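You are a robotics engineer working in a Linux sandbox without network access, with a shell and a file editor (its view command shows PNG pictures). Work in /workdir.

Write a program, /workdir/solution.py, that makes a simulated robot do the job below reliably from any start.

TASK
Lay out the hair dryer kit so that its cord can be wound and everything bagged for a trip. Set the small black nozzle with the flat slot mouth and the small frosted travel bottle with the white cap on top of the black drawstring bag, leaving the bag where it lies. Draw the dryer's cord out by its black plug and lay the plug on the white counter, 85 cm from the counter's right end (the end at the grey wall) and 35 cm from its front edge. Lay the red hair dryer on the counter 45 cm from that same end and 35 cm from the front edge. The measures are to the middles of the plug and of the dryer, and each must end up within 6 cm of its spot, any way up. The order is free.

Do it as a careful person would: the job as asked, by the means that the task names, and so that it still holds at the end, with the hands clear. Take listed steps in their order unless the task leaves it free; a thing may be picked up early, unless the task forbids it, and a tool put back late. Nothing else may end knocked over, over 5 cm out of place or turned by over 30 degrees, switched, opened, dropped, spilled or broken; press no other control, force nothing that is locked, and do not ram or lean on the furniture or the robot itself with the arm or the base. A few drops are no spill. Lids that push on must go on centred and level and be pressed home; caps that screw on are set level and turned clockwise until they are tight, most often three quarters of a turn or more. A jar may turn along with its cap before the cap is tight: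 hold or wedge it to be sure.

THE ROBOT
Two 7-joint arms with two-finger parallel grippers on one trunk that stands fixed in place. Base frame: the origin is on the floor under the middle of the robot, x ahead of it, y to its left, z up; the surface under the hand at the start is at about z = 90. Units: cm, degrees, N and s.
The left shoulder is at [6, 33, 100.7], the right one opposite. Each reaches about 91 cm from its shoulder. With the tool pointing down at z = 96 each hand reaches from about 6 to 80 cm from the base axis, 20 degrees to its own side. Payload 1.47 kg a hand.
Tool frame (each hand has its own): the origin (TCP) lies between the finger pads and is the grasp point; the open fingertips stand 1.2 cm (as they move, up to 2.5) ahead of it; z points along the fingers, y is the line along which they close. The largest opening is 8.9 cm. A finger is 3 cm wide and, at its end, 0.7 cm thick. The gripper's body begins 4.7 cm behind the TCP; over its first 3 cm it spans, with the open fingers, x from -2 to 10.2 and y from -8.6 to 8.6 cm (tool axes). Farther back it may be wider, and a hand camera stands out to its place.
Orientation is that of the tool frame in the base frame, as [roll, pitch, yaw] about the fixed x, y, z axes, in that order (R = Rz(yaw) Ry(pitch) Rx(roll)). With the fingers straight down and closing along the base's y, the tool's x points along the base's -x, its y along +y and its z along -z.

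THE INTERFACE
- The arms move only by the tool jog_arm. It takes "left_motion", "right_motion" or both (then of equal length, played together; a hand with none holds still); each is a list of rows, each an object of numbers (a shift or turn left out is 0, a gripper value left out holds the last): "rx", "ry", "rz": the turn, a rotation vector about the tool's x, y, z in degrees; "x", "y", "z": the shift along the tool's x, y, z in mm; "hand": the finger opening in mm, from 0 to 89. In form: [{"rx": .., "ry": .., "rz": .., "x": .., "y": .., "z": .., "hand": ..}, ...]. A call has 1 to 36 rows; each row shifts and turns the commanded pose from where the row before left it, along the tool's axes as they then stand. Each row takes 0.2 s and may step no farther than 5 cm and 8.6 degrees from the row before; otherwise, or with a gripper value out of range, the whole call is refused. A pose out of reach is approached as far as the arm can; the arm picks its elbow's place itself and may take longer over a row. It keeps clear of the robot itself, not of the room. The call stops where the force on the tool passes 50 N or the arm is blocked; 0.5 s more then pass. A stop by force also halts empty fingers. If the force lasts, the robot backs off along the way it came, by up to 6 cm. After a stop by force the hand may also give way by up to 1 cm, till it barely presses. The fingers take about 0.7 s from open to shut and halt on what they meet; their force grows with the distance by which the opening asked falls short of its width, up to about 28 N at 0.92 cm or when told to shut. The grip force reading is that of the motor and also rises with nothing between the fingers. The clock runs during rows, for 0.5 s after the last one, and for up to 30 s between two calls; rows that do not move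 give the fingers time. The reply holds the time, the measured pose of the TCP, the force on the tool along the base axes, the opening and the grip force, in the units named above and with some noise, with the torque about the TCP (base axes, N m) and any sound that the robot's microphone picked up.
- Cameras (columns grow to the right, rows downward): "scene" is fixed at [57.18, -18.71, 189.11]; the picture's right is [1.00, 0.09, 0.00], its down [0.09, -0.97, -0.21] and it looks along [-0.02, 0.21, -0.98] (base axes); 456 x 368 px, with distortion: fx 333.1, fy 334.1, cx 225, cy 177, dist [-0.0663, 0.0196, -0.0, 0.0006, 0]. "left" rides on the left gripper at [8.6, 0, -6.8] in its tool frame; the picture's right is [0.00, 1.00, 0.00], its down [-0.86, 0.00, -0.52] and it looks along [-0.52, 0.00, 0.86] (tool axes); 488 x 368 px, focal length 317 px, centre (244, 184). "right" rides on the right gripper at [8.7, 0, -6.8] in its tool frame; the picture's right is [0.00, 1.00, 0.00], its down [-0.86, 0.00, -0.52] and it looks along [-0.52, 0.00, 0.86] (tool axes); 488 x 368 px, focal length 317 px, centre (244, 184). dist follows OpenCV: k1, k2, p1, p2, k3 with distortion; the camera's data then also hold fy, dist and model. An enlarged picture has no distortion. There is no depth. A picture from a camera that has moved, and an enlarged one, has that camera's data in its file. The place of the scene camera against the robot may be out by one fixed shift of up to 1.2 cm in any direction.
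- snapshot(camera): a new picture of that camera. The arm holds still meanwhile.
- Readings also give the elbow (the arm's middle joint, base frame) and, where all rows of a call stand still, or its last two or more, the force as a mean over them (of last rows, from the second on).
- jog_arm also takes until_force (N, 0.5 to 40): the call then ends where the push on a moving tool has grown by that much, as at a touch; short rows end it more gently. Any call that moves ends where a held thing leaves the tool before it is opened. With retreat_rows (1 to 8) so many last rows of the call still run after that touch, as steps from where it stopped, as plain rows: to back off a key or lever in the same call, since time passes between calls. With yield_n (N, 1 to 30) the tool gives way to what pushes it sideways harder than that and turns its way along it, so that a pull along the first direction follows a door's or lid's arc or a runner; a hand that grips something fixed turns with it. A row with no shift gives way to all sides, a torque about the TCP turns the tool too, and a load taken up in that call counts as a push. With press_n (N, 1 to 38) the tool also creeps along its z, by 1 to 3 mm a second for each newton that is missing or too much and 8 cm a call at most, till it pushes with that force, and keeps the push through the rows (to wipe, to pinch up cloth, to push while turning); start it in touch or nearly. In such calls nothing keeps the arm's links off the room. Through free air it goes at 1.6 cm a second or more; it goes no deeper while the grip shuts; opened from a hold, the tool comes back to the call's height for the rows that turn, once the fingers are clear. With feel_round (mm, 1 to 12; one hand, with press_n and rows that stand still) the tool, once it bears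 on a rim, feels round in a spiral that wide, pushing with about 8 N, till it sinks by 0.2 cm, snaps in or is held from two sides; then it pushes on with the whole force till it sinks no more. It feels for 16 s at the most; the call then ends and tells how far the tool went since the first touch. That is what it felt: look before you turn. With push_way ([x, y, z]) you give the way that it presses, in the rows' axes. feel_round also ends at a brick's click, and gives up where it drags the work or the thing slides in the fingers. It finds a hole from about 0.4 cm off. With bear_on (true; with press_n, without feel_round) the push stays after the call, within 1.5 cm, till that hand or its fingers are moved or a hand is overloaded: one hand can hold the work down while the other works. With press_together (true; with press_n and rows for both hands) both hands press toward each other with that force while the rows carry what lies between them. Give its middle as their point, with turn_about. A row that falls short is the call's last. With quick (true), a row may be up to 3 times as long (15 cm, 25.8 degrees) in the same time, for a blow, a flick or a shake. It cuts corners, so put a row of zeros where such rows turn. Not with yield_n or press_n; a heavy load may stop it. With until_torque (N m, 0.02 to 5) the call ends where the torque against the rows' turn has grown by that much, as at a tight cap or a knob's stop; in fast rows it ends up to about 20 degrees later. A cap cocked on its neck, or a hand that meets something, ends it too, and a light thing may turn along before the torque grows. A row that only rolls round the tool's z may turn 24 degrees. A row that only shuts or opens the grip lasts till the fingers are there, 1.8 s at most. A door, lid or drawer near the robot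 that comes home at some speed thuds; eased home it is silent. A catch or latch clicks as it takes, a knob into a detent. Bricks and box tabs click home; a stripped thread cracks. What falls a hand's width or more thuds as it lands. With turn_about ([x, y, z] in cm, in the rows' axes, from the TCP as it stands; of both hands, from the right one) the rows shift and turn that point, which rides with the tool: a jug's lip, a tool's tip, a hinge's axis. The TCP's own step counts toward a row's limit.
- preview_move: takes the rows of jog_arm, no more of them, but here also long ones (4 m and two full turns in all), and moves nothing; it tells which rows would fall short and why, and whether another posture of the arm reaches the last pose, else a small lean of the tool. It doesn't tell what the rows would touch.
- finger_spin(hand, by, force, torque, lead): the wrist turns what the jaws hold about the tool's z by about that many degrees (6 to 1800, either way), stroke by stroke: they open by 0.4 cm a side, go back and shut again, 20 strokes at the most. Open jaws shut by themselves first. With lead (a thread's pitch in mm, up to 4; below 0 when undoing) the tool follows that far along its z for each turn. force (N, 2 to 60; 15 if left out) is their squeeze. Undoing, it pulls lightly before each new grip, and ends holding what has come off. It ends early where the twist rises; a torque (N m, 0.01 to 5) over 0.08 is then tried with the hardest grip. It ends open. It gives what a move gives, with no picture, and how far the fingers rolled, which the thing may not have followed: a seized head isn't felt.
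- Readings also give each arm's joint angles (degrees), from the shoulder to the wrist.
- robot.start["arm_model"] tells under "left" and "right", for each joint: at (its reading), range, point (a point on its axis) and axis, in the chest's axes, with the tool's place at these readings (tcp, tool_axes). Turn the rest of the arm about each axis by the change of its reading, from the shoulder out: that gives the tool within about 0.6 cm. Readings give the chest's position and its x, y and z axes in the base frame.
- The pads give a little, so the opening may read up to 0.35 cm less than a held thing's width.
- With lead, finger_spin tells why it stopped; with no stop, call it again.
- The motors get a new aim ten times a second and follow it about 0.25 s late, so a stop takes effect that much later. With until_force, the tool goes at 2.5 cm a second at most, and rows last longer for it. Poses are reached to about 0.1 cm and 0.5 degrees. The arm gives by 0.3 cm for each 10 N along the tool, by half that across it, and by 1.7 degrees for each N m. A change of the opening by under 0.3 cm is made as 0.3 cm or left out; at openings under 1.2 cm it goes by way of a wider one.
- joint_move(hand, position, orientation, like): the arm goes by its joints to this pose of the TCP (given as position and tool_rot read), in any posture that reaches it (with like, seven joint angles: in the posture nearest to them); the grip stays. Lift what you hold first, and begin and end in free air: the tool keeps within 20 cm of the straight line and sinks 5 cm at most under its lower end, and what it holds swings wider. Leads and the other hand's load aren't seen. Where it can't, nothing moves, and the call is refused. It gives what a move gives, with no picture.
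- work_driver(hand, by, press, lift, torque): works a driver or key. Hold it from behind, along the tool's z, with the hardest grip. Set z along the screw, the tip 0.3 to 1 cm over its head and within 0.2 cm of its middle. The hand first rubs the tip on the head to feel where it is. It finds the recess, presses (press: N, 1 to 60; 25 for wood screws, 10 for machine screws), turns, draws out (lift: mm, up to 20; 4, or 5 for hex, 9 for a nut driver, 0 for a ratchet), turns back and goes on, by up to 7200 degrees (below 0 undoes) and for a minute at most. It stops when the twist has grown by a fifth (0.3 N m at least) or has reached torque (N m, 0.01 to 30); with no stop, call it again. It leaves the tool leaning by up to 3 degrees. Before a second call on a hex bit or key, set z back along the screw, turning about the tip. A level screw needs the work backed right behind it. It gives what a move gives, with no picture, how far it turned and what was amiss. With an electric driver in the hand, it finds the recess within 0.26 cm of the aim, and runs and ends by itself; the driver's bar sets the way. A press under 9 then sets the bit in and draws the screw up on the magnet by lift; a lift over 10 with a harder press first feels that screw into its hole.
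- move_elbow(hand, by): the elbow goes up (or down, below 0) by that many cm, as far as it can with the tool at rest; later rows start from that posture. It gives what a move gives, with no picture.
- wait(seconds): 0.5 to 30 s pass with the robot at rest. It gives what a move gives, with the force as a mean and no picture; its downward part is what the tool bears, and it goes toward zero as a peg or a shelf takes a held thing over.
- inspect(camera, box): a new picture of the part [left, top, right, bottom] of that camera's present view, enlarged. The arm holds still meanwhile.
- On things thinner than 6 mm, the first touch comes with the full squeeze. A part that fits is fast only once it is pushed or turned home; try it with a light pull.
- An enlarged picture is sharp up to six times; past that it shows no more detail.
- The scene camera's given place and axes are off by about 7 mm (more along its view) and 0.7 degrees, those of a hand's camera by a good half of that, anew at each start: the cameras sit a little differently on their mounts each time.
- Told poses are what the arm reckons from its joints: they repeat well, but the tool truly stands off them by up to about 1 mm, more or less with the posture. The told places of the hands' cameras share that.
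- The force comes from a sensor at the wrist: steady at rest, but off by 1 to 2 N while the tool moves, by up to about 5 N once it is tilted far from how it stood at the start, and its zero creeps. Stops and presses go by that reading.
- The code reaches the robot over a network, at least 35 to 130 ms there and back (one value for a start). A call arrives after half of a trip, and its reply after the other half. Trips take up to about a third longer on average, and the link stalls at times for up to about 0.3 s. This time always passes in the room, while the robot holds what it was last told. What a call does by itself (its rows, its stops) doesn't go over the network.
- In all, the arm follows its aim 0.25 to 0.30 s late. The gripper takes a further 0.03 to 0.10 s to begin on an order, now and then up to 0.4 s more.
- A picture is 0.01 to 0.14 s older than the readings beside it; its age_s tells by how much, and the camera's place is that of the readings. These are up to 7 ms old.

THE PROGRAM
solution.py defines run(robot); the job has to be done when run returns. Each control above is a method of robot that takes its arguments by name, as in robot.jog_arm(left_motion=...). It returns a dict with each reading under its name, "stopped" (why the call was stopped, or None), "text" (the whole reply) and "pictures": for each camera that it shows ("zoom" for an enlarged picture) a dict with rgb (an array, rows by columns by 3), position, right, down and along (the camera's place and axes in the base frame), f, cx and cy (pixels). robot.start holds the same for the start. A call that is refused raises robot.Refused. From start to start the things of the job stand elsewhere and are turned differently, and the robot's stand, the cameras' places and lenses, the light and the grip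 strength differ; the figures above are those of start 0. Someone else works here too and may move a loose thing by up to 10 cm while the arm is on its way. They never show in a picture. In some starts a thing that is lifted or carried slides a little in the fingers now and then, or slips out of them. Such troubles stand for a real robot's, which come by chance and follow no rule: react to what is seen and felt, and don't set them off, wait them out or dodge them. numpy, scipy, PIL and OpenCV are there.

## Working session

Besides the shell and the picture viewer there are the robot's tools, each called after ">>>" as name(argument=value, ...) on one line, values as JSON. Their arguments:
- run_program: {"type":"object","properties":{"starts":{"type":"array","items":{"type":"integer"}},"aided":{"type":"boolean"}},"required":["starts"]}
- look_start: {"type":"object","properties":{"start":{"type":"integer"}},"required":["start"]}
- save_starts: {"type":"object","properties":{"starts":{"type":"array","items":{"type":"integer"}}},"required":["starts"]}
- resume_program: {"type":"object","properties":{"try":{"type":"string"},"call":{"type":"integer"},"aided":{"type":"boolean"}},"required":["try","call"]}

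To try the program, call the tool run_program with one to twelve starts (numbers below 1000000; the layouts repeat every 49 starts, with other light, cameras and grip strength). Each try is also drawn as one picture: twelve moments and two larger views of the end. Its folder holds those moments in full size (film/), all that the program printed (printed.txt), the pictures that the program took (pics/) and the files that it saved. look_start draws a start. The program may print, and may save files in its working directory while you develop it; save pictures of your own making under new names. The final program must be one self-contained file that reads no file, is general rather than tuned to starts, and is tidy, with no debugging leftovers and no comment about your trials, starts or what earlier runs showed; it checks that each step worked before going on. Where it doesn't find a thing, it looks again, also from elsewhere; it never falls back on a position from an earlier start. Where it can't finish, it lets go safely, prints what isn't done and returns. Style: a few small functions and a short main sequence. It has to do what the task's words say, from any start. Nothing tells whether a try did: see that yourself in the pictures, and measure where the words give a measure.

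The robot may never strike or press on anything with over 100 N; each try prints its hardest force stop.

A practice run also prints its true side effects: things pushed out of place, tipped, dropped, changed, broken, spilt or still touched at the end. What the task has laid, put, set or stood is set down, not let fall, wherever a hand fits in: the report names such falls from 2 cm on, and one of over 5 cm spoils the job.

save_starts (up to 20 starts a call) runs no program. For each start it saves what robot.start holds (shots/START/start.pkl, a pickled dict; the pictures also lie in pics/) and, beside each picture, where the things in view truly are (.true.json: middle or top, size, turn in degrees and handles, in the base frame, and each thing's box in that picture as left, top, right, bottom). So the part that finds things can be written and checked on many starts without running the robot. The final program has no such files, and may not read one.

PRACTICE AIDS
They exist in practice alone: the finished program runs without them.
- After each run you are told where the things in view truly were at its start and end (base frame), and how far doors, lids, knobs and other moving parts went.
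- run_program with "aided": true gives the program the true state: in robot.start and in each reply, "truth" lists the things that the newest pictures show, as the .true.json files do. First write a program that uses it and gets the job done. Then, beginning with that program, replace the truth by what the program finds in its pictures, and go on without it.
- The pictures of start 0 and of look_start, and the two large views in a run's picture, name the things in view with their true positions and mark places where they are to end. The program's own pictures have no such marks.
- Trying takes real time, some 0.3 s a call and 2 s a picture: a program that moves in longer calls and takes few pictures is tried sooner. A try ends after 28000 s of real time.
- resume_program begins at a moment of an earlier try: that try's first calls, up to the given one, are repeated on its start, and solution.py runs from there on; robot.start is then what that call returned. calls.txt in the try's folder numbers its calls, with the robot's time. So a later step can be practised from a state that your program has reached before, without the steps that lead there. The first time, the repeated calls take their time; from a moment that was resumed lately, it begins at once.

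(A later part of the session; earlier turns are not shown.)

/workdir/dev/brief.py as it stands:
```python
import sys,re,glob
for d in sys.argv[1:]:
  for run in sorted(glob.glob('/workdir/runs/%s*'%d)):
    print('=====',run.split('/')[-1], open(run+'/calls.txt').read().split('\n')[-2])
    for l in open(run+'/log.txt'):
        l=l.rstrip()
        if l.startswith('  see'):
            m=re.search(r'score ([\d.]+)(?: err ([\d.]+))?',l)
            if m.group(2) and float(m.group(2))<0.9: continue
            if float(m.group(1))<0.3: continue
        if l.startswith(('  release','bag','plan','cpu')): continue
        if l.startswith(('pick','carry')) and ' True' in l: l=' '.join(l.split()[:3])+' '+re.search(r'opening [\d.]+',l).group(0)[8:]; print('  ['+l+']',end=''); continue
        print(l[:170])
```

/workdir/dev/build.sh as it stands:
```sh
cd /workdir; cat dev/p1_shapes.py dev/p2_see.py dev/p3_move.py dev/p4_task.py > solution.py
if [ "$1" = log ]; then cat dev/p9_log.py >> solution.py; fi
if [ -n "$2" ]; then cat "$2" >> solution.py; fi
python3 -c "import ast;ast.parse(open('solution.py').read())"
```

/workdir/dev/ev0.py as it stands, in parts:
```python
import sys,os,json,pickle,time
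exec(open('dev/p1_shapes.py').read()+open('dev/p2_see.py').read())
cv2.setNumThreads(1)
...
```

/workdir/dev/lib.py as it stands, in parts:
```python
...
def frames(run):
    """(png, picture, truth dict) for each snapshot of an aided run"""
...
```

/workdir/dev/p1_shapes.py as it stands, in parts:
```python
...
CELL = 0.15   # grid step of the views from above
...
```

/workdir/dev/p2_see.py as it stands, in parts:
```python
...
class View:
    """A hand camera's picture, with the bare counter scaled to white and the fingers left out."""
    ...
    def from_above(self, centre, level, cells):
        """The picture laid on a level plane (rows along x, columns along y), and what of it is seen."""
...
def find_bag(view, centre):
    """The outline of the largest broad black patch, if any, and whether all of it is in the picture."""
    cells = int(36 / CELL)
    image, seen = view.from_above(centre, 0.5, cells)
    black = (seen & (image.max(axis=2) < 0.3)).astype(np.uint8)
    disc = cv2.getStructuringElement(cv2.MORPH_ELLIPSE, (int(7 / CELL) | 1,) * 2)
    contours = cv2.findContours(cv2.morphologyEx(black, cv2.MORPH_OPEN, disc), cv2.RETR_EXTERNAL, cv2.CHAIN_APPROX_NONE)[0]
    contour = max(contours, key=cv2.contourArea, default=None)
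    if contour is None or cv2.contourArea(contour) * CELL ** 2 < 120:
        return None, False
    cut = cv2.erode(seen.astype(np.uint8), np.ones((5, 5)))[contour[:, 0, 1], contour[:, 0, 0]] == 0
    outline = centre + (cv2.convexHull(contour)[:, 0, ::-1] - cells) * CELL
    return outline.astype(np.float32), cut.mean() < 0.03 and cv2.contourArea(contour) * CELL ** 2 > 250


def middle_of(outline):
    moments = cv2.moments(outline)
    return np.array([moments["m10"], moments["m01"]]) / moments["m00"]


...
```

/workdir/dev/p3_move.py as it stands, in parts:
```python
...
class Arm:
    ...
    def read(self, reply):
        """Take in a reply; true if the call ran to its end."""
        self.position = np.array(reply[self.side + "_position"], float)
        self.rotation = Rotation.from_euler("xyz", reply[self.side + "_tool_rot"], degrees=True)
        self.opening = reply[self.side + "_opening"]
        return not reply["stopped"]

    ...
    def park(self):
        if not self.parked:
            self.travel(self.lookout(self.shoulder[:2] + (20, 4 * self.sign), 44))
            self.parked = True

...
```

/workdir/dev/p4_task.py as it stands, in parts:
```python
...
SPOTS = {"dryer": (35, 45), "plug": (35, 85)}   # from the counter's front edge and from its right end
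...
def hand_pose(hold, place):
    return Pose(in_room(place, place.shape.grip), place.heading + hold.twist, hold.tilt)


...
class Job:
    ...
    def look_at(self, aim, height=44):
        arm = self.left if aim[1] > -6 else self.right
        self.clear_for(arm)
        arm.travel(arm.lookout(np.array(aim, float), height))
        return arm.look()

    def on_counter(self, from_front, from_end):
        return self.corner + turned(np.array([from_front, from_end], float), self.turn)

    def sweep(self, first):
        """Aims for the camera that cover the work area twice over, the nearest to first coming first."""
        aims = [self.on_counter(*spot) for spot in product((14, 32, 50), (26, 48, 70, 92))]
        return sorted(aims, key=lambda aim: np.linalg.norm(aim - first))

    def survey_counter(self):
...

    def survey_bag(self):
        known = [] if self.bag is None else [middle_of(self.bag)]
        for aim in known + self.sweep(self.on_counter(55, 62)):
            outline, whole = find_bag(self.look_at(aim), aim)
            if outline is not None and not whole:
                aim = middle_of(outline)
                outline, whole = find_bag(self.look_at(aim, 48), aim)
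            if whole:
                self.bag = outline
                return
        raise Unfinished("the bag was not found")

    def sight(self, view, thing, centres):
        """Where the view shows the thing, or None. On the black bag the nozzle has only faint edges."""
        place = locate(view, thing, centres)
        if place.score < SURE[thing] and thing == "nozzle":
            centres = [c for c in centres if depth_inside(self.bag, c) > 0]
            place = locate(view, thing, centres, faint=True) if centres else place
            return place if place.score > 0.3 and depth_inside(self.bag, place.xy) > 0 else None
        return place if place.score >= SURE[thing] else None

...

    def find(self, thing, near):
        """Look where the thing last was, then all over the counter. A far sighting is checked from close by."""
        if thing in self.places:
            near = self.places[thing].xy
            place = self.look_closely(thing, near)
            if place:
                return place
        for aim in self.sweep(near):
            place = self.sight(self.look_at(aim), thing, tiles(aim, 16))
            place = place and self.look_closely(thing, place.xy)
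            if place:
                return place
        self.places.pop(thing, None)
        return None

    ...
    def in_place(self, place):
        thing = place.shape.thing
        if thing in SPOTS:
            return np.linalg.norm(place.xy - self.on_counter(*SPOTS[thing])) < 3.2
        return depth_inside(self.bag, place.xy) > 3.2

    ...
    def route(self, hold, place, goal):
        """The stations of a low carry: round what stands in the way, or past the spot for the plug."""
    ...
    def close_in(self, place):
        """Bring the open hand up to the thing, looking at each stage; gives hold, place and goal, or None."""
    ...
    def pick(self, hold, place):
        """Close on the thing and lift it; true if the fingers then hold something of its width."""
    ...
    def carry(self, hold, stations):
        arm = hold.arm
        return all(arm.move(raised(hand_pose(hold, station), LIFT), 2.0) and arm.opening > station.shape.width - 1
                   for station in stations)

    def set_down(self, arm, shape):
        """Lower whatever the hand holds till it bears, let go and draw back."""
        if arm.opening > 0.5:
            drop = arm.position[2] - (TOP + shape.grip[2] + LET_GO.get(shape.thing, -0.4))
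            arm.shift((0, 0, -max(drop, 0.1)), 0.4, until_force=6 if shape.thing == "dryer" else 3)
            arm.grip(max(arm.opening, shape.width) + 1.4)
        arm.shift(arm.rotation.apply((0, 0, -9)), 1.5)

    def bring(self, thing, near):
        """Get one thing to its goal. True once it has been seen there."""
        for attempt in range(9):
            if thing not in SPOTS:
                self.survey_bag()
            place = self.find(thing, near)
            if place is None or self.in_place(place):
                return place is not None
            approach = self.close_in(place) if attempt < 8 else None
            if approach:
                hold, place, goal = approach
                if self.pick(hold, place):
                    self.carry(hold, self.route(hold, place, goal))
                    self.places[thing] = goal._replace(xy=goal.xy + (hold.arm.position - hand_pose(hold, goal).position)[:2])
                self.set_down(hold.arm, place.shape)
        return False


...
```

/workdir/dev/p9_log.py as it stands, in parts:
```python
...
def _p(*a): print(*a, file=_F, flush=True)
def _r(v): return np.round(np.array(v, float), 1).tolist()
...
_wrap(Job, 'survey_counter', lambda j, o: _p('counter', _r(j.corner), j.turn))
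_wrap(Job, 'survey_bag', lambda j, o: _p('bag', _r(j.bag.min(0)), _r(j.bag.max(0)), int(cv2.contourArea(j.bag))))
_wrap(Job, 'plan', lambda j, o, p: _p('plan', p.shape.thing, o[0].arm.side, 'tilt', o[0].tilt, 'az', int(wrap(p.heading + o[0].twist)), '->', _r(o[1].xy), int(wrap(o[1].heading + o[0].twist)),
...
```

```bash
cd /workdir; export OMP_NUM_THREADS=1; python3 dev/brief.py 014 | cut -c1-260 | head -90; cat > /tmp/a.py <<'EOF'
exec(open('/workdir/dev/lib.py').read())
ims=[]
for s in (1,2,3,4,5,7):
    F=frames('runs/014_start%d'%s)
    G=[f for f in F if 'drawstring bag' in f[2] and f[2].get('concentrator nozzle',{}).get('centre',[0,0,0])[0]>68 and f[1]['position'][2]>130]
    f,p,T,c=G[0]; v=View(p); ctr=np.array(T['drawstring bag']['centre'][:2])
    image,seen=v.from_above(ctr,0.5,160)
    a=(np.clip(image,0,1)**.5*255).astype('u1')[:,:,::-1]; b=a.copy(); b[image.max(2)<0.3]=(0,0,255)
    ims.append(np.hstack([a,b]))
cv2.imwrite('/tmp/m.png',np.vstack([np.hstack(ims[i:i+2]) for i in range(0,6,2)]))
EOF
python3 /tmp/a.py
```

```text
===== 014_start1 205 279.0 s snapshot
   true @3 bottle [28.1, 13.9, 95.1] 140.0 0
   true @3 nozzle [40.8, 13.4, 92.8] -81.0 0
   true @3 dryer [50.0, -23.6, 92.1] 130.0 98
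   true @3 plug [27.6, 6.0, 90.9] 92.0 93
counter [15.4, -55.2] 0.0
  see @30 h42 n9 bottle  0 [29.2, 14.0] -9 score 0.38 err 1.1 dh 0
  [pick @46 bottle 4.17]  [carry @48 True 4.11]   true @49 bottle [77.4, 4.6, 97.6] 126.0 0
   true @56 bottle [77.4, 4.6, 95.3] 125.0 0
  [pick @80 nozzle 6.32]  [carry @82 True 6.32]   true @83 nozzle [70.7, 5.0, 95.2] -100.0 1
   true @90 nozzle [70.6, 5.0, 93.0] -101.0 1
  see @103 h30 n1 nozzle  0 [67.7, 8.2] 9 score 0.43 err 4.4 dh 20
  [pick @119 dryer 3.55]  [carry @121 True 3.55]   true @122 dryer [50.5, -10.3, 94.5] 117.0 98
   true @122 plug [26.1, 8.4, 90.9] 123.0 93
   true @130 dryer [50.6, -10.4, 92.3] 118.0 98
  [pick @148 plug 3.37]  [carry @150 True 3.37]   true @151 plug [50.6, 30.0, 93.3] 66.0 94
   true @159 plug [50.7, 30.5, 90.9] 60.0 93
mount {-9: [-0.27, 0.34, 0.13], 15: [-0.07, -0.0, 1.13]}
===== 014_start2 129 187.8 s snapshot
   true @3 bottle [33.0, 21.9, 95.1] -34.0 0
   true @3 nozzle [48.1, 10.7, 92.8] 164.0 0
   true @3 dryer [50.0, -23.6, 92.1] 130.0 98
   true @3 plug [27.6, 6.0, 90.9] 92.0 93
counter [15.6, -55.3] 0.5
  see @28 h43 n9 bottle  0 [34.0, 21.9] -3 score 0.68 err 1.0 dh 0
  [pick @43 bottle 4.16]  [carry @45 True 4.12]   true @46 bottle [77.3, 4.8, 97.4] -41.0 0
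   true @54 bottle [77.4, 4.8, 95.3] -41.0 0
  [pick @75 nozzle 6.33]  [carry @77 True 6.33]   true @78 nozzle [70.4, 5.3, 95.3] 94.0 1
   true @86 nozzle [70.5, 5.2, 93.0] 93.0 1
mount {-33: [0.38, -0.16, -0.78], 19: [-0.61, 0.46, 0.31]}
===== 014_start3 141 184.0 s snapshot
   true @3 bottle [41.5, 30.3, 95.1] -70.0 0
   true @3 nozzle [38.1, 14.3, 92.8] 70.0 0
   true @3 dryer [50.0, -28.6, 92.1] 130.0 98
   true @3 plug [27.6, 1.0, 90.9] 92.0 93
counter [15.5, -59.5] 0.5
  see @30 h43 n9 bottle  1 [69.3, 15.0] 0 score 0.31 err 31.7 dh 70
  see @32 h43 n9 bottle  1 [34.4, -1.9] 174 score 0.38 err 33.0 dh -116
  see @34 h43 n9 bottle  1 [79.5, 18.3] 87 score 0.35 err 39.9 dh 157
  [pick @51 bottle 4.19]  [carry @53 True 4.19]   true @54 bottle [77.4, -0.6, 97.6] -79.0 0
   true @62 bottle [77.3, -0.5, 95.3] -79.0 1
  [pick @86 nozzle 6.32]  [carry @88 True 6.32]   true @89 nozzle [70.4, 0.0, 95.1] 70.0 1
   true @96 nozzle [70.3, -0.1, 93.0] 70.0 1
mount {-11: [0.29, 0.14, -0.21], 15: [0.22, 0.17, 0.64]}
===== 014_start4 125 162.0 s snapshot
   true @3 bottle [65.1, 22.9, 95.1] 44.0 0
   true @3 nozzle [43.6, 17.6, 92.8] 58.0 0
   true @3 dryer [55.0, -23.6, 92.1] 130.0 98
   true @3 plug [32.6, 6.0, 90.9] 92.0 93
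counter [20.4, -55.2] 0.0
  [pick @40 bottle 4.16]  [carry @42 True 4.16]   true @43 bottle [82.5, 4.5, 97.7] 44.0 0
   true @50 bottle [82.5, 4.5, 95.3] 44.0 0
  [pick @70 nozzle 6.33]  [carry @72 True 6.33]   true @73 nozzle [76.1, 4.6, 95.2] 87.0 0
   true @80 nozzle [76.0, 4.5, 93.0] 87.0 2
mount {-13: [-0.15, 0.09, -0.1], 17: [0.36, -0.2, -0.84]}
===== 014_start5 127 155.6 s snapshot
   true @3 bottle [55.8, 30.4, 95.1] -138.0 0
   true @3 nozzle [40.3, 17.0, 92.8] -150.0 0
   true @3 dryer [50.0, -18.6, 92.1] 130.0 98
   true @3 plug [27.6, 11.0, 90.9] 92.0 93
counter [14.8, -50.0] 0.0
  [pick @42 bottle 4.03]  [carry @44 True 4.03]   true @45 bottle [77.4, 10.3, 97.6] -138.0 0
   true @52 bottle [77.4, 10.4, 95.3] -138.0 0
  [pick @74 nozzle 6.29]  [carry @76 True 6.29]   true @77 nozzle [70.8, 10.3, 95.5] -85.0 1
   true @84 nozzle [70.8, 10.3, 93.0] -85.0 1
mount {-7: [-0.39, 0.19, 0.68], 22: [-0.02, -0.26, -0.28]}
===== 014_start7 179 236.9 s joint_move
   true @3 bottle [41.3, 12.4, 95.1] 127.0 0
   true @3 nozzle [51.1, 15.7, 92.8] 133.0 0
   true @3 dryer [50.0, -23.6, 92.1] 130.0 98
   true @3 plug [27.6, 6.0, 90.9] 92.0 93
counter [15.0, -54.7] 0.0
  [pick @42 bottle 4.17]  [carry @44 True 4.17]   true @45 bottle [77.5, 4.2, 97.6] 127.0 0
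   true @52 bottle [77.6, 4.3, 95.3] 127.0 0
  [pick @75 nozzle 6.33]  [carry @77 True 6.33]   true @78 nozzle [71.2, 4.2, 95.3] 93.0 1
   true @86 nozzle [71.1, 4.2, 93.0] 92.0 2
  see @91 h31 n1 nozzle  0 [69.7, -1.3] 9 score 0.47 err 5.6 dh 7
  [pick @107 dryer 3.56]  [carry @109 True 3.56]   true @110 dryer [49.9, -9.5, 94.5] 116.0 98
   true @110 plug [25.5, 8.9, 90.9] 122.0 93
   true @118 dryer [50.0, -9.6, 92.4] 117.0 98
  see @122 h43 n9 plug  0 [26.2, 8.4] 30 score 0.80 err 0.9 dh -3
  [pick @136 plug 3.36]  [carry @138 True 3.36]   true @139 plug [49.8, 30.4, 93.5] 67.0 92
   true @147 plug [50.1, 31.1, 90.9] 61.0 93
  see @167 h31 n1 nozzle  0 [69.7, -1.4] 6 score 0.48 err 5.8 dh 4
mount {-13: [-0.05, -0.41, 0.79], 15: [0.02, -0.39, 0.02]}
```

View /tmp/m.png

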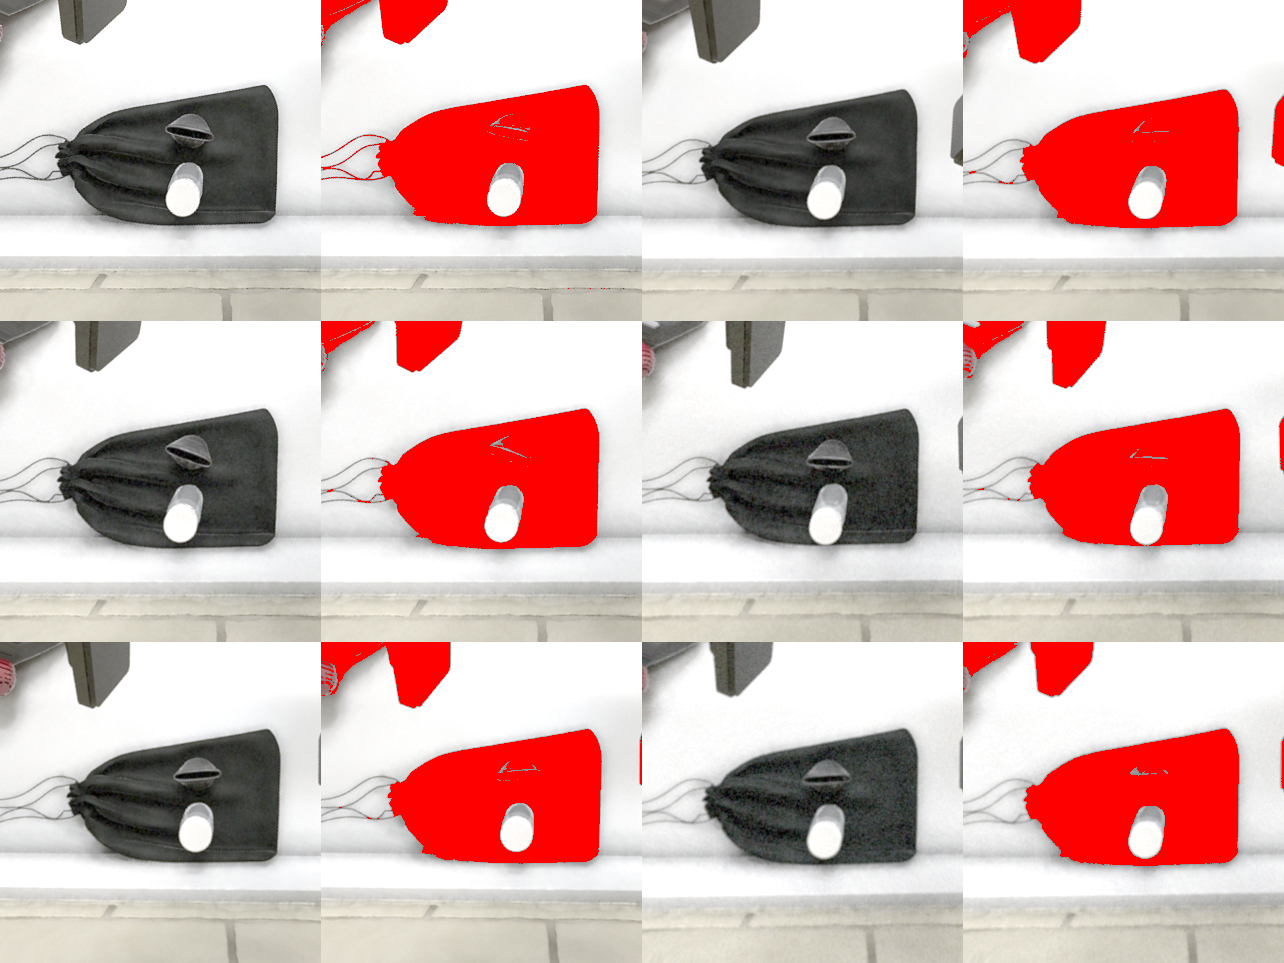

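```bash
cd /workdir; export OMP_NUM_THREADS=1; python3 - <<'EOF'
p='dev/p2_see.py'; s=open(p).read()
a=s.index('    disc = cv2.getStruct'); b=s.index('    contour = max(')
s=s[:a]+'''    for operation, size in (cv2.MORPH_OPEN, 2), (cv2.MORPH_CLOSE, 6), (cv2.MORPH_OPEN, 8):   # cords, holes, small things
        disc = cv2.getStructuringElement(cv2.MORPH_ELLIPSE, (int(size / CELL) | 1,) * 2)
        black = cv2.morphologyEx(black, operation, disc, borderValue=0)
    contours = cv2.findContours(black, cv2.RETR_EXTERNAL, cv2.CHAIN_APPROX_NONE)[0]
'''+s[b:]
open(p,'w').write(s)
EOF
cat > /tmp/a.py <<'EOF'
exec(open('/workdir/dev/lib.py').read())
cv2.setNumThreads(1)
for run in sorted(glob.glob('runs/014_start*'))+['runs/010_start32','runs/010_start43']:
    out=[]
    for f,p,T,c in frames(run):
        if p['position'][2]<130: continue
        v=View(p); aim=(v.eye+v.axes[2]*(v.eye[2]-90)/-v.axes[2][2])[:2]
        o,w=find_bag(v,aim)
        if o is not None:
            t=np.array(T['drawstring bag']['centre'][:2]) if 'drawstring bag' in T else np.zeros(2)
            out.append('%d:%s%d(%.1f,%.1f)'%(c,'W' if w else 'p',cv2.contourArea(o),*(middle_of(o)-t)))
    print(run,' '.join(out))
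EOF
python3 /tmp/a.py
```

```text
runs/014_start1 8:p556(0.5,2.6) 10:W540(0.2,3.1) 26:p545(0.1,3.1) 28:W541(0.2,3.1) 56:p543(0.1,3.1) 58:W541(0.2,3.1) 64:p543(0.1,3.0) 66:W541(0.2,3.1) 90:p544(0.1,3.1) 92:p458(0.5,1.1) 94:p558(0.5,2.6) 96:W541(0.1,2.8) 99:p500(0.8,2.9) 162:p546(0.1,3.0) 164:p459(0.6,1.2) 166:p555(0.5,2.6) 168:W543(0.2,2.8) 171:p498(0.8,3.0) 174:p484(0.4,1.9) 182:p239(-0.4,10.5) 184:W543(0.2,2.8) 187:p248(1.4,-3.9) 190:p493(0.5,2.0)
runs/014_start2 8:p522(0.9,2.9) 10:W518(0.7,3.0) 26:W520(0.7,3.0) 54:W521(0.6,3.0) 60:W518(0.6,3.0) 86:W520(0.6,3.0) 88:p462(0.9,1.4) 90:p526(0.8,3.0) 92:W518(0.7,2.9) 95:p483(-0.1,3.5) 98:p486(1.0,2.1) 106:p231(0.1,11.1) 108:W517(0.7,2.9) 111:p234(0.5,-3.7) 114:p497(0.9,2.5)
runs/014_start3 8:p522(0.4,3.2) 10:W530(0.5,3.2) 26:p530(0.4,3.2) 28:W529(0.5,3.2) 34:p527(0.4,3.1) 62:p534(0.5,3.2) 64:W532(0.6,3.2) 70:p530(0.4,3.2) 72:W529(0.4,3.3) 96:p533(0.5,3.2) 99:W506(0.1,4.4) 102:p521(0.4,3.2) 104:W530(0.4,3.1) 107:p509(0.0,4.2) 109:W506(0.1,4.3) 118:p233(-0.2,11.0) 120:W530(0.3,3.0) 123:p243(0.6,-2.9) 125:W508(0.1,4.3)
runs/014_start4 8:W498(-0.0,3.8) 24:W499(0.2,3.6) 50:W501(0.3,3.6) 56:W499(0.3,3.6) 80:W500(0.3,3.6) 82:W500(0.2,3.7) 84:W502(-0.0,3.8) 86:W500(0.2,3.7) 89:p521(1.1,3.2) 92:p452(0.6,2.3) 100:p242(-0.9,11.5) 102:W500(0.1,3.6) 105:p246(1.3,-3.9) 108:p467(0.6,2.6) 112:W501(0.1,3.7)
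runs/014_start5 8:W503(-0.3,3.8) 24:p491(-0.2,4.0) 26:W494(-0.2,4.0) 52:W497(-0.1,3.9) 58:p495(-0.1,4.0) 60:W493(-0.1,4.1) 84:W496(-0.1,4.0) 86:p431(0.4,2.1) 88:W506(-0.3,3.8) 90:W495(-0.3,3.9) 92:p452(1.1,2.8) 94:p447(0.3,2.7) 98:p316(-2.6,2.7) 100:p497(-0.1,4.0) 102:p237(-1.5,11.5) 104:W496(-0.3,4.0) 107:p249(1.1,-3.8) 110:p458(0.5,3.0) 114:W494(-0.3,4.0)
runs/014_start7 8:p516(0.4,3.1) 10:W502(0.2,3.3) 26:p503(0.1,3.3) 52:p505(0.2,3.2) 54:W503(0.2,3.3) 60:p502(0.1,3.3) 86:p505(0.1,3.3) 88:W506(0.2,3.2) 150:p505(0.1,3.2) 152:W506(0.2,3.2) 158:p504(0.1,3.2) 160:W504(0.2,3.2) 162:W517(0.4,3.2) 164:W507(0.3,3.1)
runs/010_start32 8:W545(0.1,2.6)
runs/010_start43 8:W534(0.6,2.9)
```

```bash
cd /workdir; export OMP_NUM_THREADS=1; python3 - <<'EOF'
p='dev/p4_task.py'; s=open(p).read()
a=s.index('    def survey_bag'); b=s.index('    def sight')
s=s[:a]+'''    def survey_bag(self):
        """Get the bag's present outline from a picture that shows all of it; true if that worked."""
        known = [] if self.bag is None else [middle_of(self.bag)]
        for aim in known + self.sweep(self.on_counter(50, 70)):
            for attempt in range(2):
                outline, whole = find_bag(self.look_at(aim - (4, 0), 48), aim)
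                if whole:
                    self.bag = outline
                    return True
                if outline is None:
                    break
                aim = middle_of(outline)
        return False

'''+s[b:]
s=s.replace('''    def find(self, thing, near):
        """Look where the thing last was, then all over the counter. A far sighting is checked from close by."""
''','''    def find(self, thing):
        """Look where the thing last was, then all over the counter. A far sighting is checked from close by."""
        near = self.on_counter(*SPOTS["dryer"]) if thing in SPOTS else self.on_counter(30, 72)
''')
a=s.index('    def bring(')
s=s[:a]+'''    def bring(self, thing):
        """Get one thing to its goal. True once it has been seen there."""
        for attempt in range(9):
            if thing not in SPOTS and not self.survey_bag():
                return False
            place = self.find(thing)
            if place is None or self.in_place(place):
                return place is not None
            approach = self.close_in(place) if attempt < 8 else None
            if approach:
                hold, place, goal = approach
                self.touched = True
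                if self.pick(hold, place):
                    self.carry(hold, self.route(hold, place, goal))
                    self.places[thing] = goal._replace(xy=goal.xy + (hold.arm.position - hand_pose(hold, goal).position)[:2])
                self.set_down(hold.arm, place.shape)
        return False


def run(robot):
    job = Job(robot)
    job.survey_counter()
    job.survey_bag()
    for thing in ("dryer", "nozzle"):
        job.find(thing)
    for turn in range(3):
        job.touched = False
        done = {thing: job.bring(thing) for thing in ("bottle", "nozzle", "dryer", "plug")}
        print(done)
        if not job.touched:
            break
    job.left.park()
    job.right.park()
'''
open(p,'w').write(s)
p='dev/p9_log.py'; s=open(p).read()
s=s.replace("_p('bag', _r(j.bag.min(0))","_p('bag', o, _r(j.bag.min(0))")
open(p,'w').write(s)
p='dev/brief.py'; s=open(p).read()
s=s.replace("        if l.startswith(('  release'","        if l.startswith('   true') and int(re.search(r'@(\\d+)',l).group(1))<6: continue\n        if l.startswith(('  release'")
s=s.replace("'bag','plan'","'bag True','plan'")
s=s.replace("        print(l[:170])","        if l.startswith('   true'): print(' '+' '.join(l.split()[1:]).replace(', ',',').replace('.0 ',' '),end=';'); continue\n        print('\\n'+l[:170],end='')")
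s=s.replace("print('=====',","print('\\n=====',").replace("split('\\n')[-2])","split('\\n')[-2],end='')")
s=s.replace("l=' '.join(l.split()[:3])+' '+re.search(r'opening [\\d.]+',l).group(0)[8:]; print('  ['+l+']',end='')","l=l.split()[0][0]+' '+re.search(r'opening [\\d.]+',l).group(0)[8:]; print(' ['+l+']',end='')")
open(p,'w').write(s)
EOF
sh dev/build.sh log
```

```text
(no output)
```

>>> run_program(starts=[8,9,10,11,12,13,14,15], aided=true)

```text
start 8: the program ran to its end; ended at 522 s after 394 calls; force stops 0; side effects: none; picture: runs/015_start8/film.png
truly, at the start (base frame, cm): concentrator nozzle middle [59.2, -8.0, 92.8], turned 167.0 degrees; drawstring bag middle [75.2, -4.8, 91.2], its own corners [[63.8, 11.1, 90.1], [72.9, -16.5, 91.5], [75.8, -17.0, 92.0], [82.2, 10.0, 94.6]], 58% lying open; travel bottle middle [36.1, 5.2, 95.1], turned -32.0 degrees; hair dryer plug middle [27.6, 1.0, 90.9], turned 92.0 degrees; white counter top [49.0, 6.0, 90.0], turned -90.0 degrees; hair dryer middle [50.0, -28.6, 92.1], turned 130.0 degrees; lid middle [36.1, 5.2, 99.8], turned -32.0 degrees; hair dryer cord middle [34.1, -16.6, 90.5]; hair dryer switch middle [52.0, -25.1, 94.2], slid to 0.0 (shut 0.0, open 2.2)
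truly, at the end (base frame, cm): concentrator nozzle middle [70.9, 0.1, 93.0], turned 118.0 degrees; drawstring bag middle [75.2, -4.8, 91.2], its own corners [[63.8, 11.0, 90.2], [72.9, -16.5, 91.5], [75.8, -17.0, 92.0], [82.2, 10.0, 94.6]], 58% lying open; travel bottle middle [77.4, 0.0, 95.3], turned -3.0 degrees; hair dryer plug middle [50.0, 26.0, 90.9], turned 58.0 degrees; white counter top [49.0, 6.0, 90.0], turned -90.0 degrees; hair dryer middle [50.1, -14.7, 92.1], turned 118.0 degrees
truly, parts that move: hair dryer switch slides from 0 (shut) to 22 (open) mm: 0 at the start, 0 to 0 on the way, 0 at the end; fan wheel turns from 0 (shut) to 360 (open) degrees: 0 at the start, -0.9 to 0 on the way, -0.7 at the end
{'bottle': False, 'nozzle': True, 'dryer': True, 'plug': True}
{'bottle': True, 'nozzle': True, 'dryer': True, 'plug': True}
{'bottle': True, 'nozzle': True, 'dryer': True, 'plug': True}

start 9: the program ran to its end; ended at 367 s after 275 calls; force stops 0; side effects: hair dryer was let fall 2 cm into its place; picture: runs/015_start9/film.png
truly, at the start (base frame, cm): concentrator nozzle middle [57.9, -8.3, 92.8], turned -48.0 degrees; drawstring bag middle [75.2, -4.8, 91.2], its own corners [[63.8, 11.1, 90.1], [72.9, -16.5, 91.5], [75.8, -17.0, 92.0], [82.2, 10.0, 94.6]], 58% lying open; travel bottle middle [58.2, 6.1, 95.1], turned -127.0 degrees; hair dryer plug middle [27.6, 1.0, 90.9], turned 92.0 degrees; white counter top [49.0, 6.0, 90.0], turned -90.0 degrees; hair dryer middle [50.0, -28.6, 92.1], turned 130.0 degrees; hair dryer cord middle [34.1, -16.6, 90.5]; hair dryer switch middle [52.0, -25.1, 94.2], slid to 0.0 (shut 0.0, open 2.2); lid middle [58.2, 6.1, 99.8], turned -127.0 degrees
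truly, at the end (base frame, cm): concentrator nozzle middle [70.7, -0.2, 93.0], turned -85.0 degrees; drawstring bag middle [75.2, -4.8, 91.2], its own corners [[63.8, 11.0, 90.2], [72.9, -16.5, 91.5], [75.8, -17.0, 92.0], [82.4, 10.0, 94.6]], 58% lying open; travel bottle middle [77.6, -0.3, 95.3], turned -127.0 degrees; hair dryer plug middle [25.7, 3.9, 90.9], turned 123.0 degrees; white counter top [49.0, 6.0, 90.0], turned -90.0 degrees; hair dryer middle [51.1, -15.2, 92.3], turned 121.0 degrees
truly, parts that move: hair dryer switch slides from 0 (shut) to 22 (open) mm: 0 at the start, 0 to 0 on the way, 0 at the end; fan wheel turns from 0 (shut) to 360 (open) degrees: 0 at the start, 0 to 2.9 on the way, 2.9 at the end
{'bottle': True, 'nozzle': True, 'dryer': True, 'plug': False}
{'bottle': True, 'nozzle': True, 'dryer': True, 'plug': False}

start 10: the program ran to its end; ended at 244 s after 173 calls; force stops 0; side effects: none; picture: runs/015_start10/film.png
truly, at the start (base frame, cm): concentrator nozzle middle [57.5, 1.5, 92.8], turned -152.0 degrees; drawstring bag middle [75.2, -4.8, 91.2], its own corners [[63.8, 11.1, 90.1], [72.9, -16.4, 91.5], [75.8, -16.9, 92.0], [82.2, 10.0, 94.6]], 58% lying open; travel bottle middle [32.0, 19.3, 95.1], turned 24.0 degrees; hair dryer plug middle [27.6, 1.0, 90.9], turned 92.0 degrees; white counter top [49.0, 6.0, 90.0], turned -90.0 degrees; hair dryer middle [50.0, -28.6, 92.1], turned 130.0 degrees; lid middle [32.0, 19.3, 99.8], turned 24.0 degrees; hair dryer switch middle [52.0, -25.1, 94.2], slid to 0.0 (shut 0.0, open 2.2); hair dryer cord middle [34.1, -16.6, 90.5]
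truly, at the end (base frame, cm): concentrator nozzle middle [70.5, -0.3, 93.0], turned -92.0 degrees; drawstring bag middle [75.2, -4.8, 91.2], its own corners [[63.8, 11.1, 90.2], [72.9, -16.4, 91.5], [75.8, -16.9, 92.0], [82.2, 10.0, 94.6]], 58% lying open; travel bottle middle [77.3, -0.4, 95.3], turned 3.0 degrees; hair dryer plug middle [50.5, 25.4, 90.9], turned 58.0 degrees; white counter top [49.0, 6.0, 90.0], turned -90.0 degrees; hair dryer middle [50.3, -15.1, 92.2], turned 118.0 degrees
truly, parts that move: hair dryer switch slides from 0 (shut) to 22 (open) mm: 0 at the start, 0 to 0 on the way, 0 at the end; fan wheel turns from 0 (shut) to 360 (open) degrees: 0 at the start, -0.1 to 0 on the way, -0.1 at the end
{'bottle': True, 'nozzle': True, 'dryer': True, 'plug': True}
{'bottle': True, 'nozzle': True, 'dryer': True, 'plug': True}

start 11: the program ran to its end; ended at 264 s after 183 calls; force stops 0; side effects: none; picture: runs/015_start11/film.png
truly, at the start (base frame, cm): concentrator nozzle middle [49.3, 16.6, 92.8], turned 141.0 degrees; drawstring bag middle [75.2, 0.2, 91.2], its own corners [[63.8, 16.1, 90.1], [72.9, -11.4, 91.5], [75.8, -11.9, 92.0], [82.2, 15.0, 94.6]], 58% lying open; travel bottle middle [61.4, -2.6, 95.1], turned 4.0 degrees; hair dryer plug middle [27.6, 6.0, 90.9], turned 92.0 degrees; white counter top [49.0, 11.0, 90.0], turned -90.0 degrees; hair dryer middle [50.0, -23.6, 92.1], turned 130.0 degrees; hair dryer cord middle [34.1, -11.6, 90.5]; hair dryer switch middle [52.0, -20.1, 94.2], slid to 0.0 (shut 0.0, open 2.2); lid middle [61.4, -2.6, 99.8], turned 4.0 degrees
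truly, at the end (base frame, cm): concentrator nozzle middle [71.2, 4.0, 93.1], turned 94.0 degrees; drawstring bag middle [75.2, 0.2, 91.2], its own corners [[63.8, 16.1, 90.2], [72.9, -11.4, 91.5], [75.8, -11.9, 92.0], [82.4, 15.0, 94.6]], 58% lying open; travel bottle middle [77.7, 4.5, 95.3], turned 4.0 degrees; hair dryer plug middle [50.2, 30.4, 90.9], turned 58.0 degrees; white counter top [49.0, 11.0, 90.0], turned -90.0 degrees; hair dryer middle [51.2, -10.2, 92.2], turned 120.0 degrees
truly, parts that move: hair dryer switch slides from 0 (shut) to 22 (open) mm: 0 at the start, 0 to 0 on the way, 0 at the end; fan wheel turns from 0 (shut) to 360 (open) degrees: 0 at the start, -6.4 to 0 on the way, -6.4 at the end; outlet switch turns from -12 (shut) to 12 (open) degrees: -12 at the start, -12 to -12 on the way, -12 at the end
{'bottle': True, 'nozzle': True, 'dryer': True, 'plug': True}
{'bottle': True, 'nozzle': True, 'dryer': True, 'plug': True}

start 12: the program ran to its end; ended at 242 s after 181 calls; force stops 0; side effects: none; picture: runs/015_start12/film.png
truly, at the start (base frame, cm): concentrator nozzle middle [51.7, 15.0, 92.8], turned 128.0 degrees; drawstring bag middle [75.2, 0.2, 91.2], its own corners [[63.8, 16.1, 90.1], [72.9, -11.5, 91.5], [75.8, -12.0, 92.0], [82.2, 15.0, 94.6]], 58% lying open; travel bottle middle [49.8, 35.1, 95.1], turned -176.0 degrees; hair dryer plug middle [27.6, 6.0, 90.9], turned 92.0 degrees; white counter top [49.0, 11.0, 90.0], turned -90.0 degrees; hair dryer middle [50.0, -23.6, 92.1], turned 130.0 degrees; hair dryer cord middle [34.1, -11.6, 90.5]; hair dryer switch middle [52.0, -20.1, 94.2], slid to 0.0 (shut 0.0, open 2.2); lid middle [49.8, 35.1, 99.8], turned -176.0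 degrees
truly, at the end (base frame, cm): concentrator nozzle middle [70.1, 4.1, 93.0], turned 98.0 degrees; drawstring bag middle [75.2, 0.2, 91.2], its own corners [[63.8, 16.1, 90.2], [72.9, -11.5, 91.5], [75.8, -12.0, 92.0], [82.2, 15.0, 94.5]], 58% lying open; travel bottle middle [77.2, 4.1, 95.3], turned -177.0 degrees; hair dryer plug middle [50.1, 30.2, 90.9], turned 61.0 degrees; white counter top [49.0, 11.0, 90.0], turned -90.0 degrees; hair dryer middle [51.3, -10.9, 92.2], turned 120.0 degrees
truly, parts that move: hair dryer switch slides from 0 (shut) to 22 (open) mm: 0 at the start, 0 to 0 on the way, 0 at the end; fan wheel turns from 0 (shut) to 360 (open) degrees: 0 at the start, -1.4 to 0 on the way, -1.4 at the end; outlet switch turns from -12 (shut) to 12 (open) degrees: -12 at the start, -12 to -12 on the way, -12 at the end
{'bottle': True, 'nozzle': True, 'dryer': True, 'plug': True}
{'bottle': True, 'nozzle': True, 'dryer': True, 'plug': True}

start 13: the program ran to its end; ended at 256 s after 177 calls; force stops 0; side effects: none; picture: runs/015_start13/film.png
truly, at the start (base frame, cm): concentrator nozzle middle [62.4, 9.7, 92.8], turned 157.0 degrees; drawstring bag middle [80.2, -4.8, 91.2], its own corners [[68.8, 11.1, 90.1], [77.9, -16.5, 91.5], [80.8, -17.0, 92.0], [87.2, 10.0, 94.6]], 58% lying open; travel bottle middle [43.4, 26.1, 95.1], turned 24.0 degrees; hair dryer plug middle [32.6, 1.0, 90.9], turned 92.0 degrees; white counter top [54.0, 6.0, 90.0], turned -90.0 degrees; hair dryer middle [55.0, -28.6, 92.1], turned 130.0 degrees; lid middle [43.4, 26.1, 99.8], turned 24.0 degrees; hair dryer cord middle [39.1, -16.6, 90.5]; hair dryer switch middle [57.0, -25.1, 94.2], slid to 0.0 (shut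 0.0, open 2.2); fan wheel middle [61.4, -29.5, 93.9], turned to 0.0 degrees (shut 0.0, open 360.0)
truly, at the end (base frame, cm): concentrator nozzle middle [75.2, -0.8, 93.0], turned 104.0 degrees; drawstring bag middle [80.2, -4.8, 91.2], its own corners [[68.8, 11.0, 90.2], [77.9, -16.5, 91.5], [80.8, -17.0, 92.0], [87.3, 10.0, 94.5]], 58% lying open; travel bottle middle [82.6, -0.8, 95.3], turned 5.0 degrees; hair dryer plug middle [55.0, 26.0, 90.9], turned 59.0 degrees; white counter top [54.0, 6.0, 90.0], turned -90.0 degrees; hair dryer middle [55.4, -15.1, 92.2], turned 119.0 degrees
truly, parts that move: hair dryer switch slides from 0 (shut) to 22 (open) mm: 0 at the start, 0 to 0 on the way, 0 at the end; fan wheel turns from 0 (shut) to 360 (open) degrees: 0 at the start, -0.1 to 0 on the way, -0.1 at the end
{'bottle': True, 'nozzle': True, 'dryer': True, 'plug': True}
{'bottle': True, 'nozzle': True, 'dryer': True, 'plug': True}

start 14: the program ran to its end; ended at 301 s after 221 calls; force stops 0; side effects: none; picture: runs/015_start14/film.png
truly, at the start (base frame, cm): concentrator nozzle middle [47.2, 22.6, 92.8], turned -161.0 degrees; drawstring bag middle [75.2, 0.2, 91.2], its own corners [[63.8, 16.1, 90.1], [72.9, -11.5, 91.5], [75.8, -12.0, 92.0], [82.2, 15.0, 94.6]], 58% lying open; travel bottle middle [58.2, 12.7, 95.1], turned -76.0 degrees; hair dryer plug middle [27.6, 6.0, 90.9], turned 92.0 degrees; white counter top [49.0, 11.0, 90.0], turned -90.0 degrees; hair dryer middle [50.0, -23.6, 92.1], turned 130.0 degrees; lid middle [58.2, 12.7, 99.8], turned -76.0 degrees; hair dryer cord middle [34.1, -11.6, 90.5]; hair dryer switch middle [52.0, -20.1, 94.2], slid to 0.0 (shut 0.0, open 2.2); fan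 wheel middle [56.4, -24.5, 93.9], turned to 0.0 degrees (shut 0.0, open 360.0)
truly, at the end (base frame, cm): concentrator nozzle middle [70.6, 4.7, 93.0], turned -94.0 degrees; drawstring bag middle [75.2, 0.2, 91.2], its own corners [[63.8, 16.0, 90.2], [72.9, -11.5, 91.5], [75.8, -12.0, 92.0], [82.4, 15.0, 94.6]], 58% lying open; travel bottle middle [77.6, 4.6, 95.3], turned -71.0 degrees; hair dryer plug middle [49.6, 30.3, 90.9], turned 63.0 degrees; white counter top [49.0, 11.0, 90.0], turned -90.0 degrees; hair dryer middle [49.9, -8.7, 92.1], turned 118.0 degrees
truly, parts that move: hair dryer switch slides from 0 (shut) to 22 (open) mm: 0 at the start, 0 to 0 on the way, 0 at the end; fan wheel turns from 0 (shut) to 360 (open) degrees: 0 at the start, 0 to 9.9 on the way, 9.9 at the end
{'bottle': True, 'nozzle': True, 'dryer': True, 'plug': True}
{'bottle': True, 'nozzle': True, 'dryer': True, 'plug': True}

start 15: the program ran to its end; ended at 315 s after 244 calls; force stops 0; side effects: none; picture: runs/015_start15/film.png
truly, at the start (base frame, cm): concentrator nozzle middle [40.2, 11.3, 92.8], turned 92.0 degrees; drawstring bag middle [75.2, -4.8, 91.2], its own corners [[63.8, 11.1, 90.1], [72.9, -16.5, 91.5], [75.8, -17.0, 92.0], [82.2, 10.0, 94.6]], 58% lying open; travel bottle middle [50.7, 13.5, 95.1], turned 110.0 degrees; hair dryer plug middle [27.6, 1.0, 90.9], turned 92.0 degrees; white counter top [49.0, 6.0, 90.0], turned -90.0 degrees; hair dryer middle [50.0, -28.6, 92.1], turned 130.0 degrees; lid middle [50.7, 13.5, 99.8], turned 110.0 degrees; hair dryer cord middle [34.1, -16.6, 90.5]; hair dryer switch middle [52.0, -25.1, 94.2], slid to 0.0 (shut 0.0, open 2.2)
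truly, at the end (base frame, cm): concentrator nozzle middle [71.1, -0.5, 93.0], turned 93.0 degrees; drawstring bag middle [75.2, -4.8, 91.2], its own corners [[63.8, 11.0, 90.2], [72.9, -16.5, 91.5], [75.8, -17.0, 92.0], [82.3, 10.0, 94.6]], 58% lying open; travel bottle middle [77.8, -0.6, 95.3], turned 109.0 degrees; hair dryer plug middle [50.3, 26.0, 90.9], turned 61.0 degrees; white counter top [49.0, 6.0, 90.0], turned -90.0 degrees; hair dryer middle [51.3, -14.6, 92.2], turned 119.0 degrees
truly, parts that move: hair dryer switch slides from 0 (shut) to 22 (open) mm: 0 at the start, 0 to 0 on the way, 0 at the end; fan wheel turns from 0 (shut) to 360 (open) degrees: 0 at the start, 0 to 3 on the way, 3 at the end; outlet switch turns from -12 (shut) to 12 (open) degrees: -12 at the start, -12 to -12 on the way, -12 at the end
{'bottle': True, 'nozzle': True, 'dryer': True, 'plug': True}
{'bottle': True, 'nozzle': True, 'dryer': True, 'plug': True}
```

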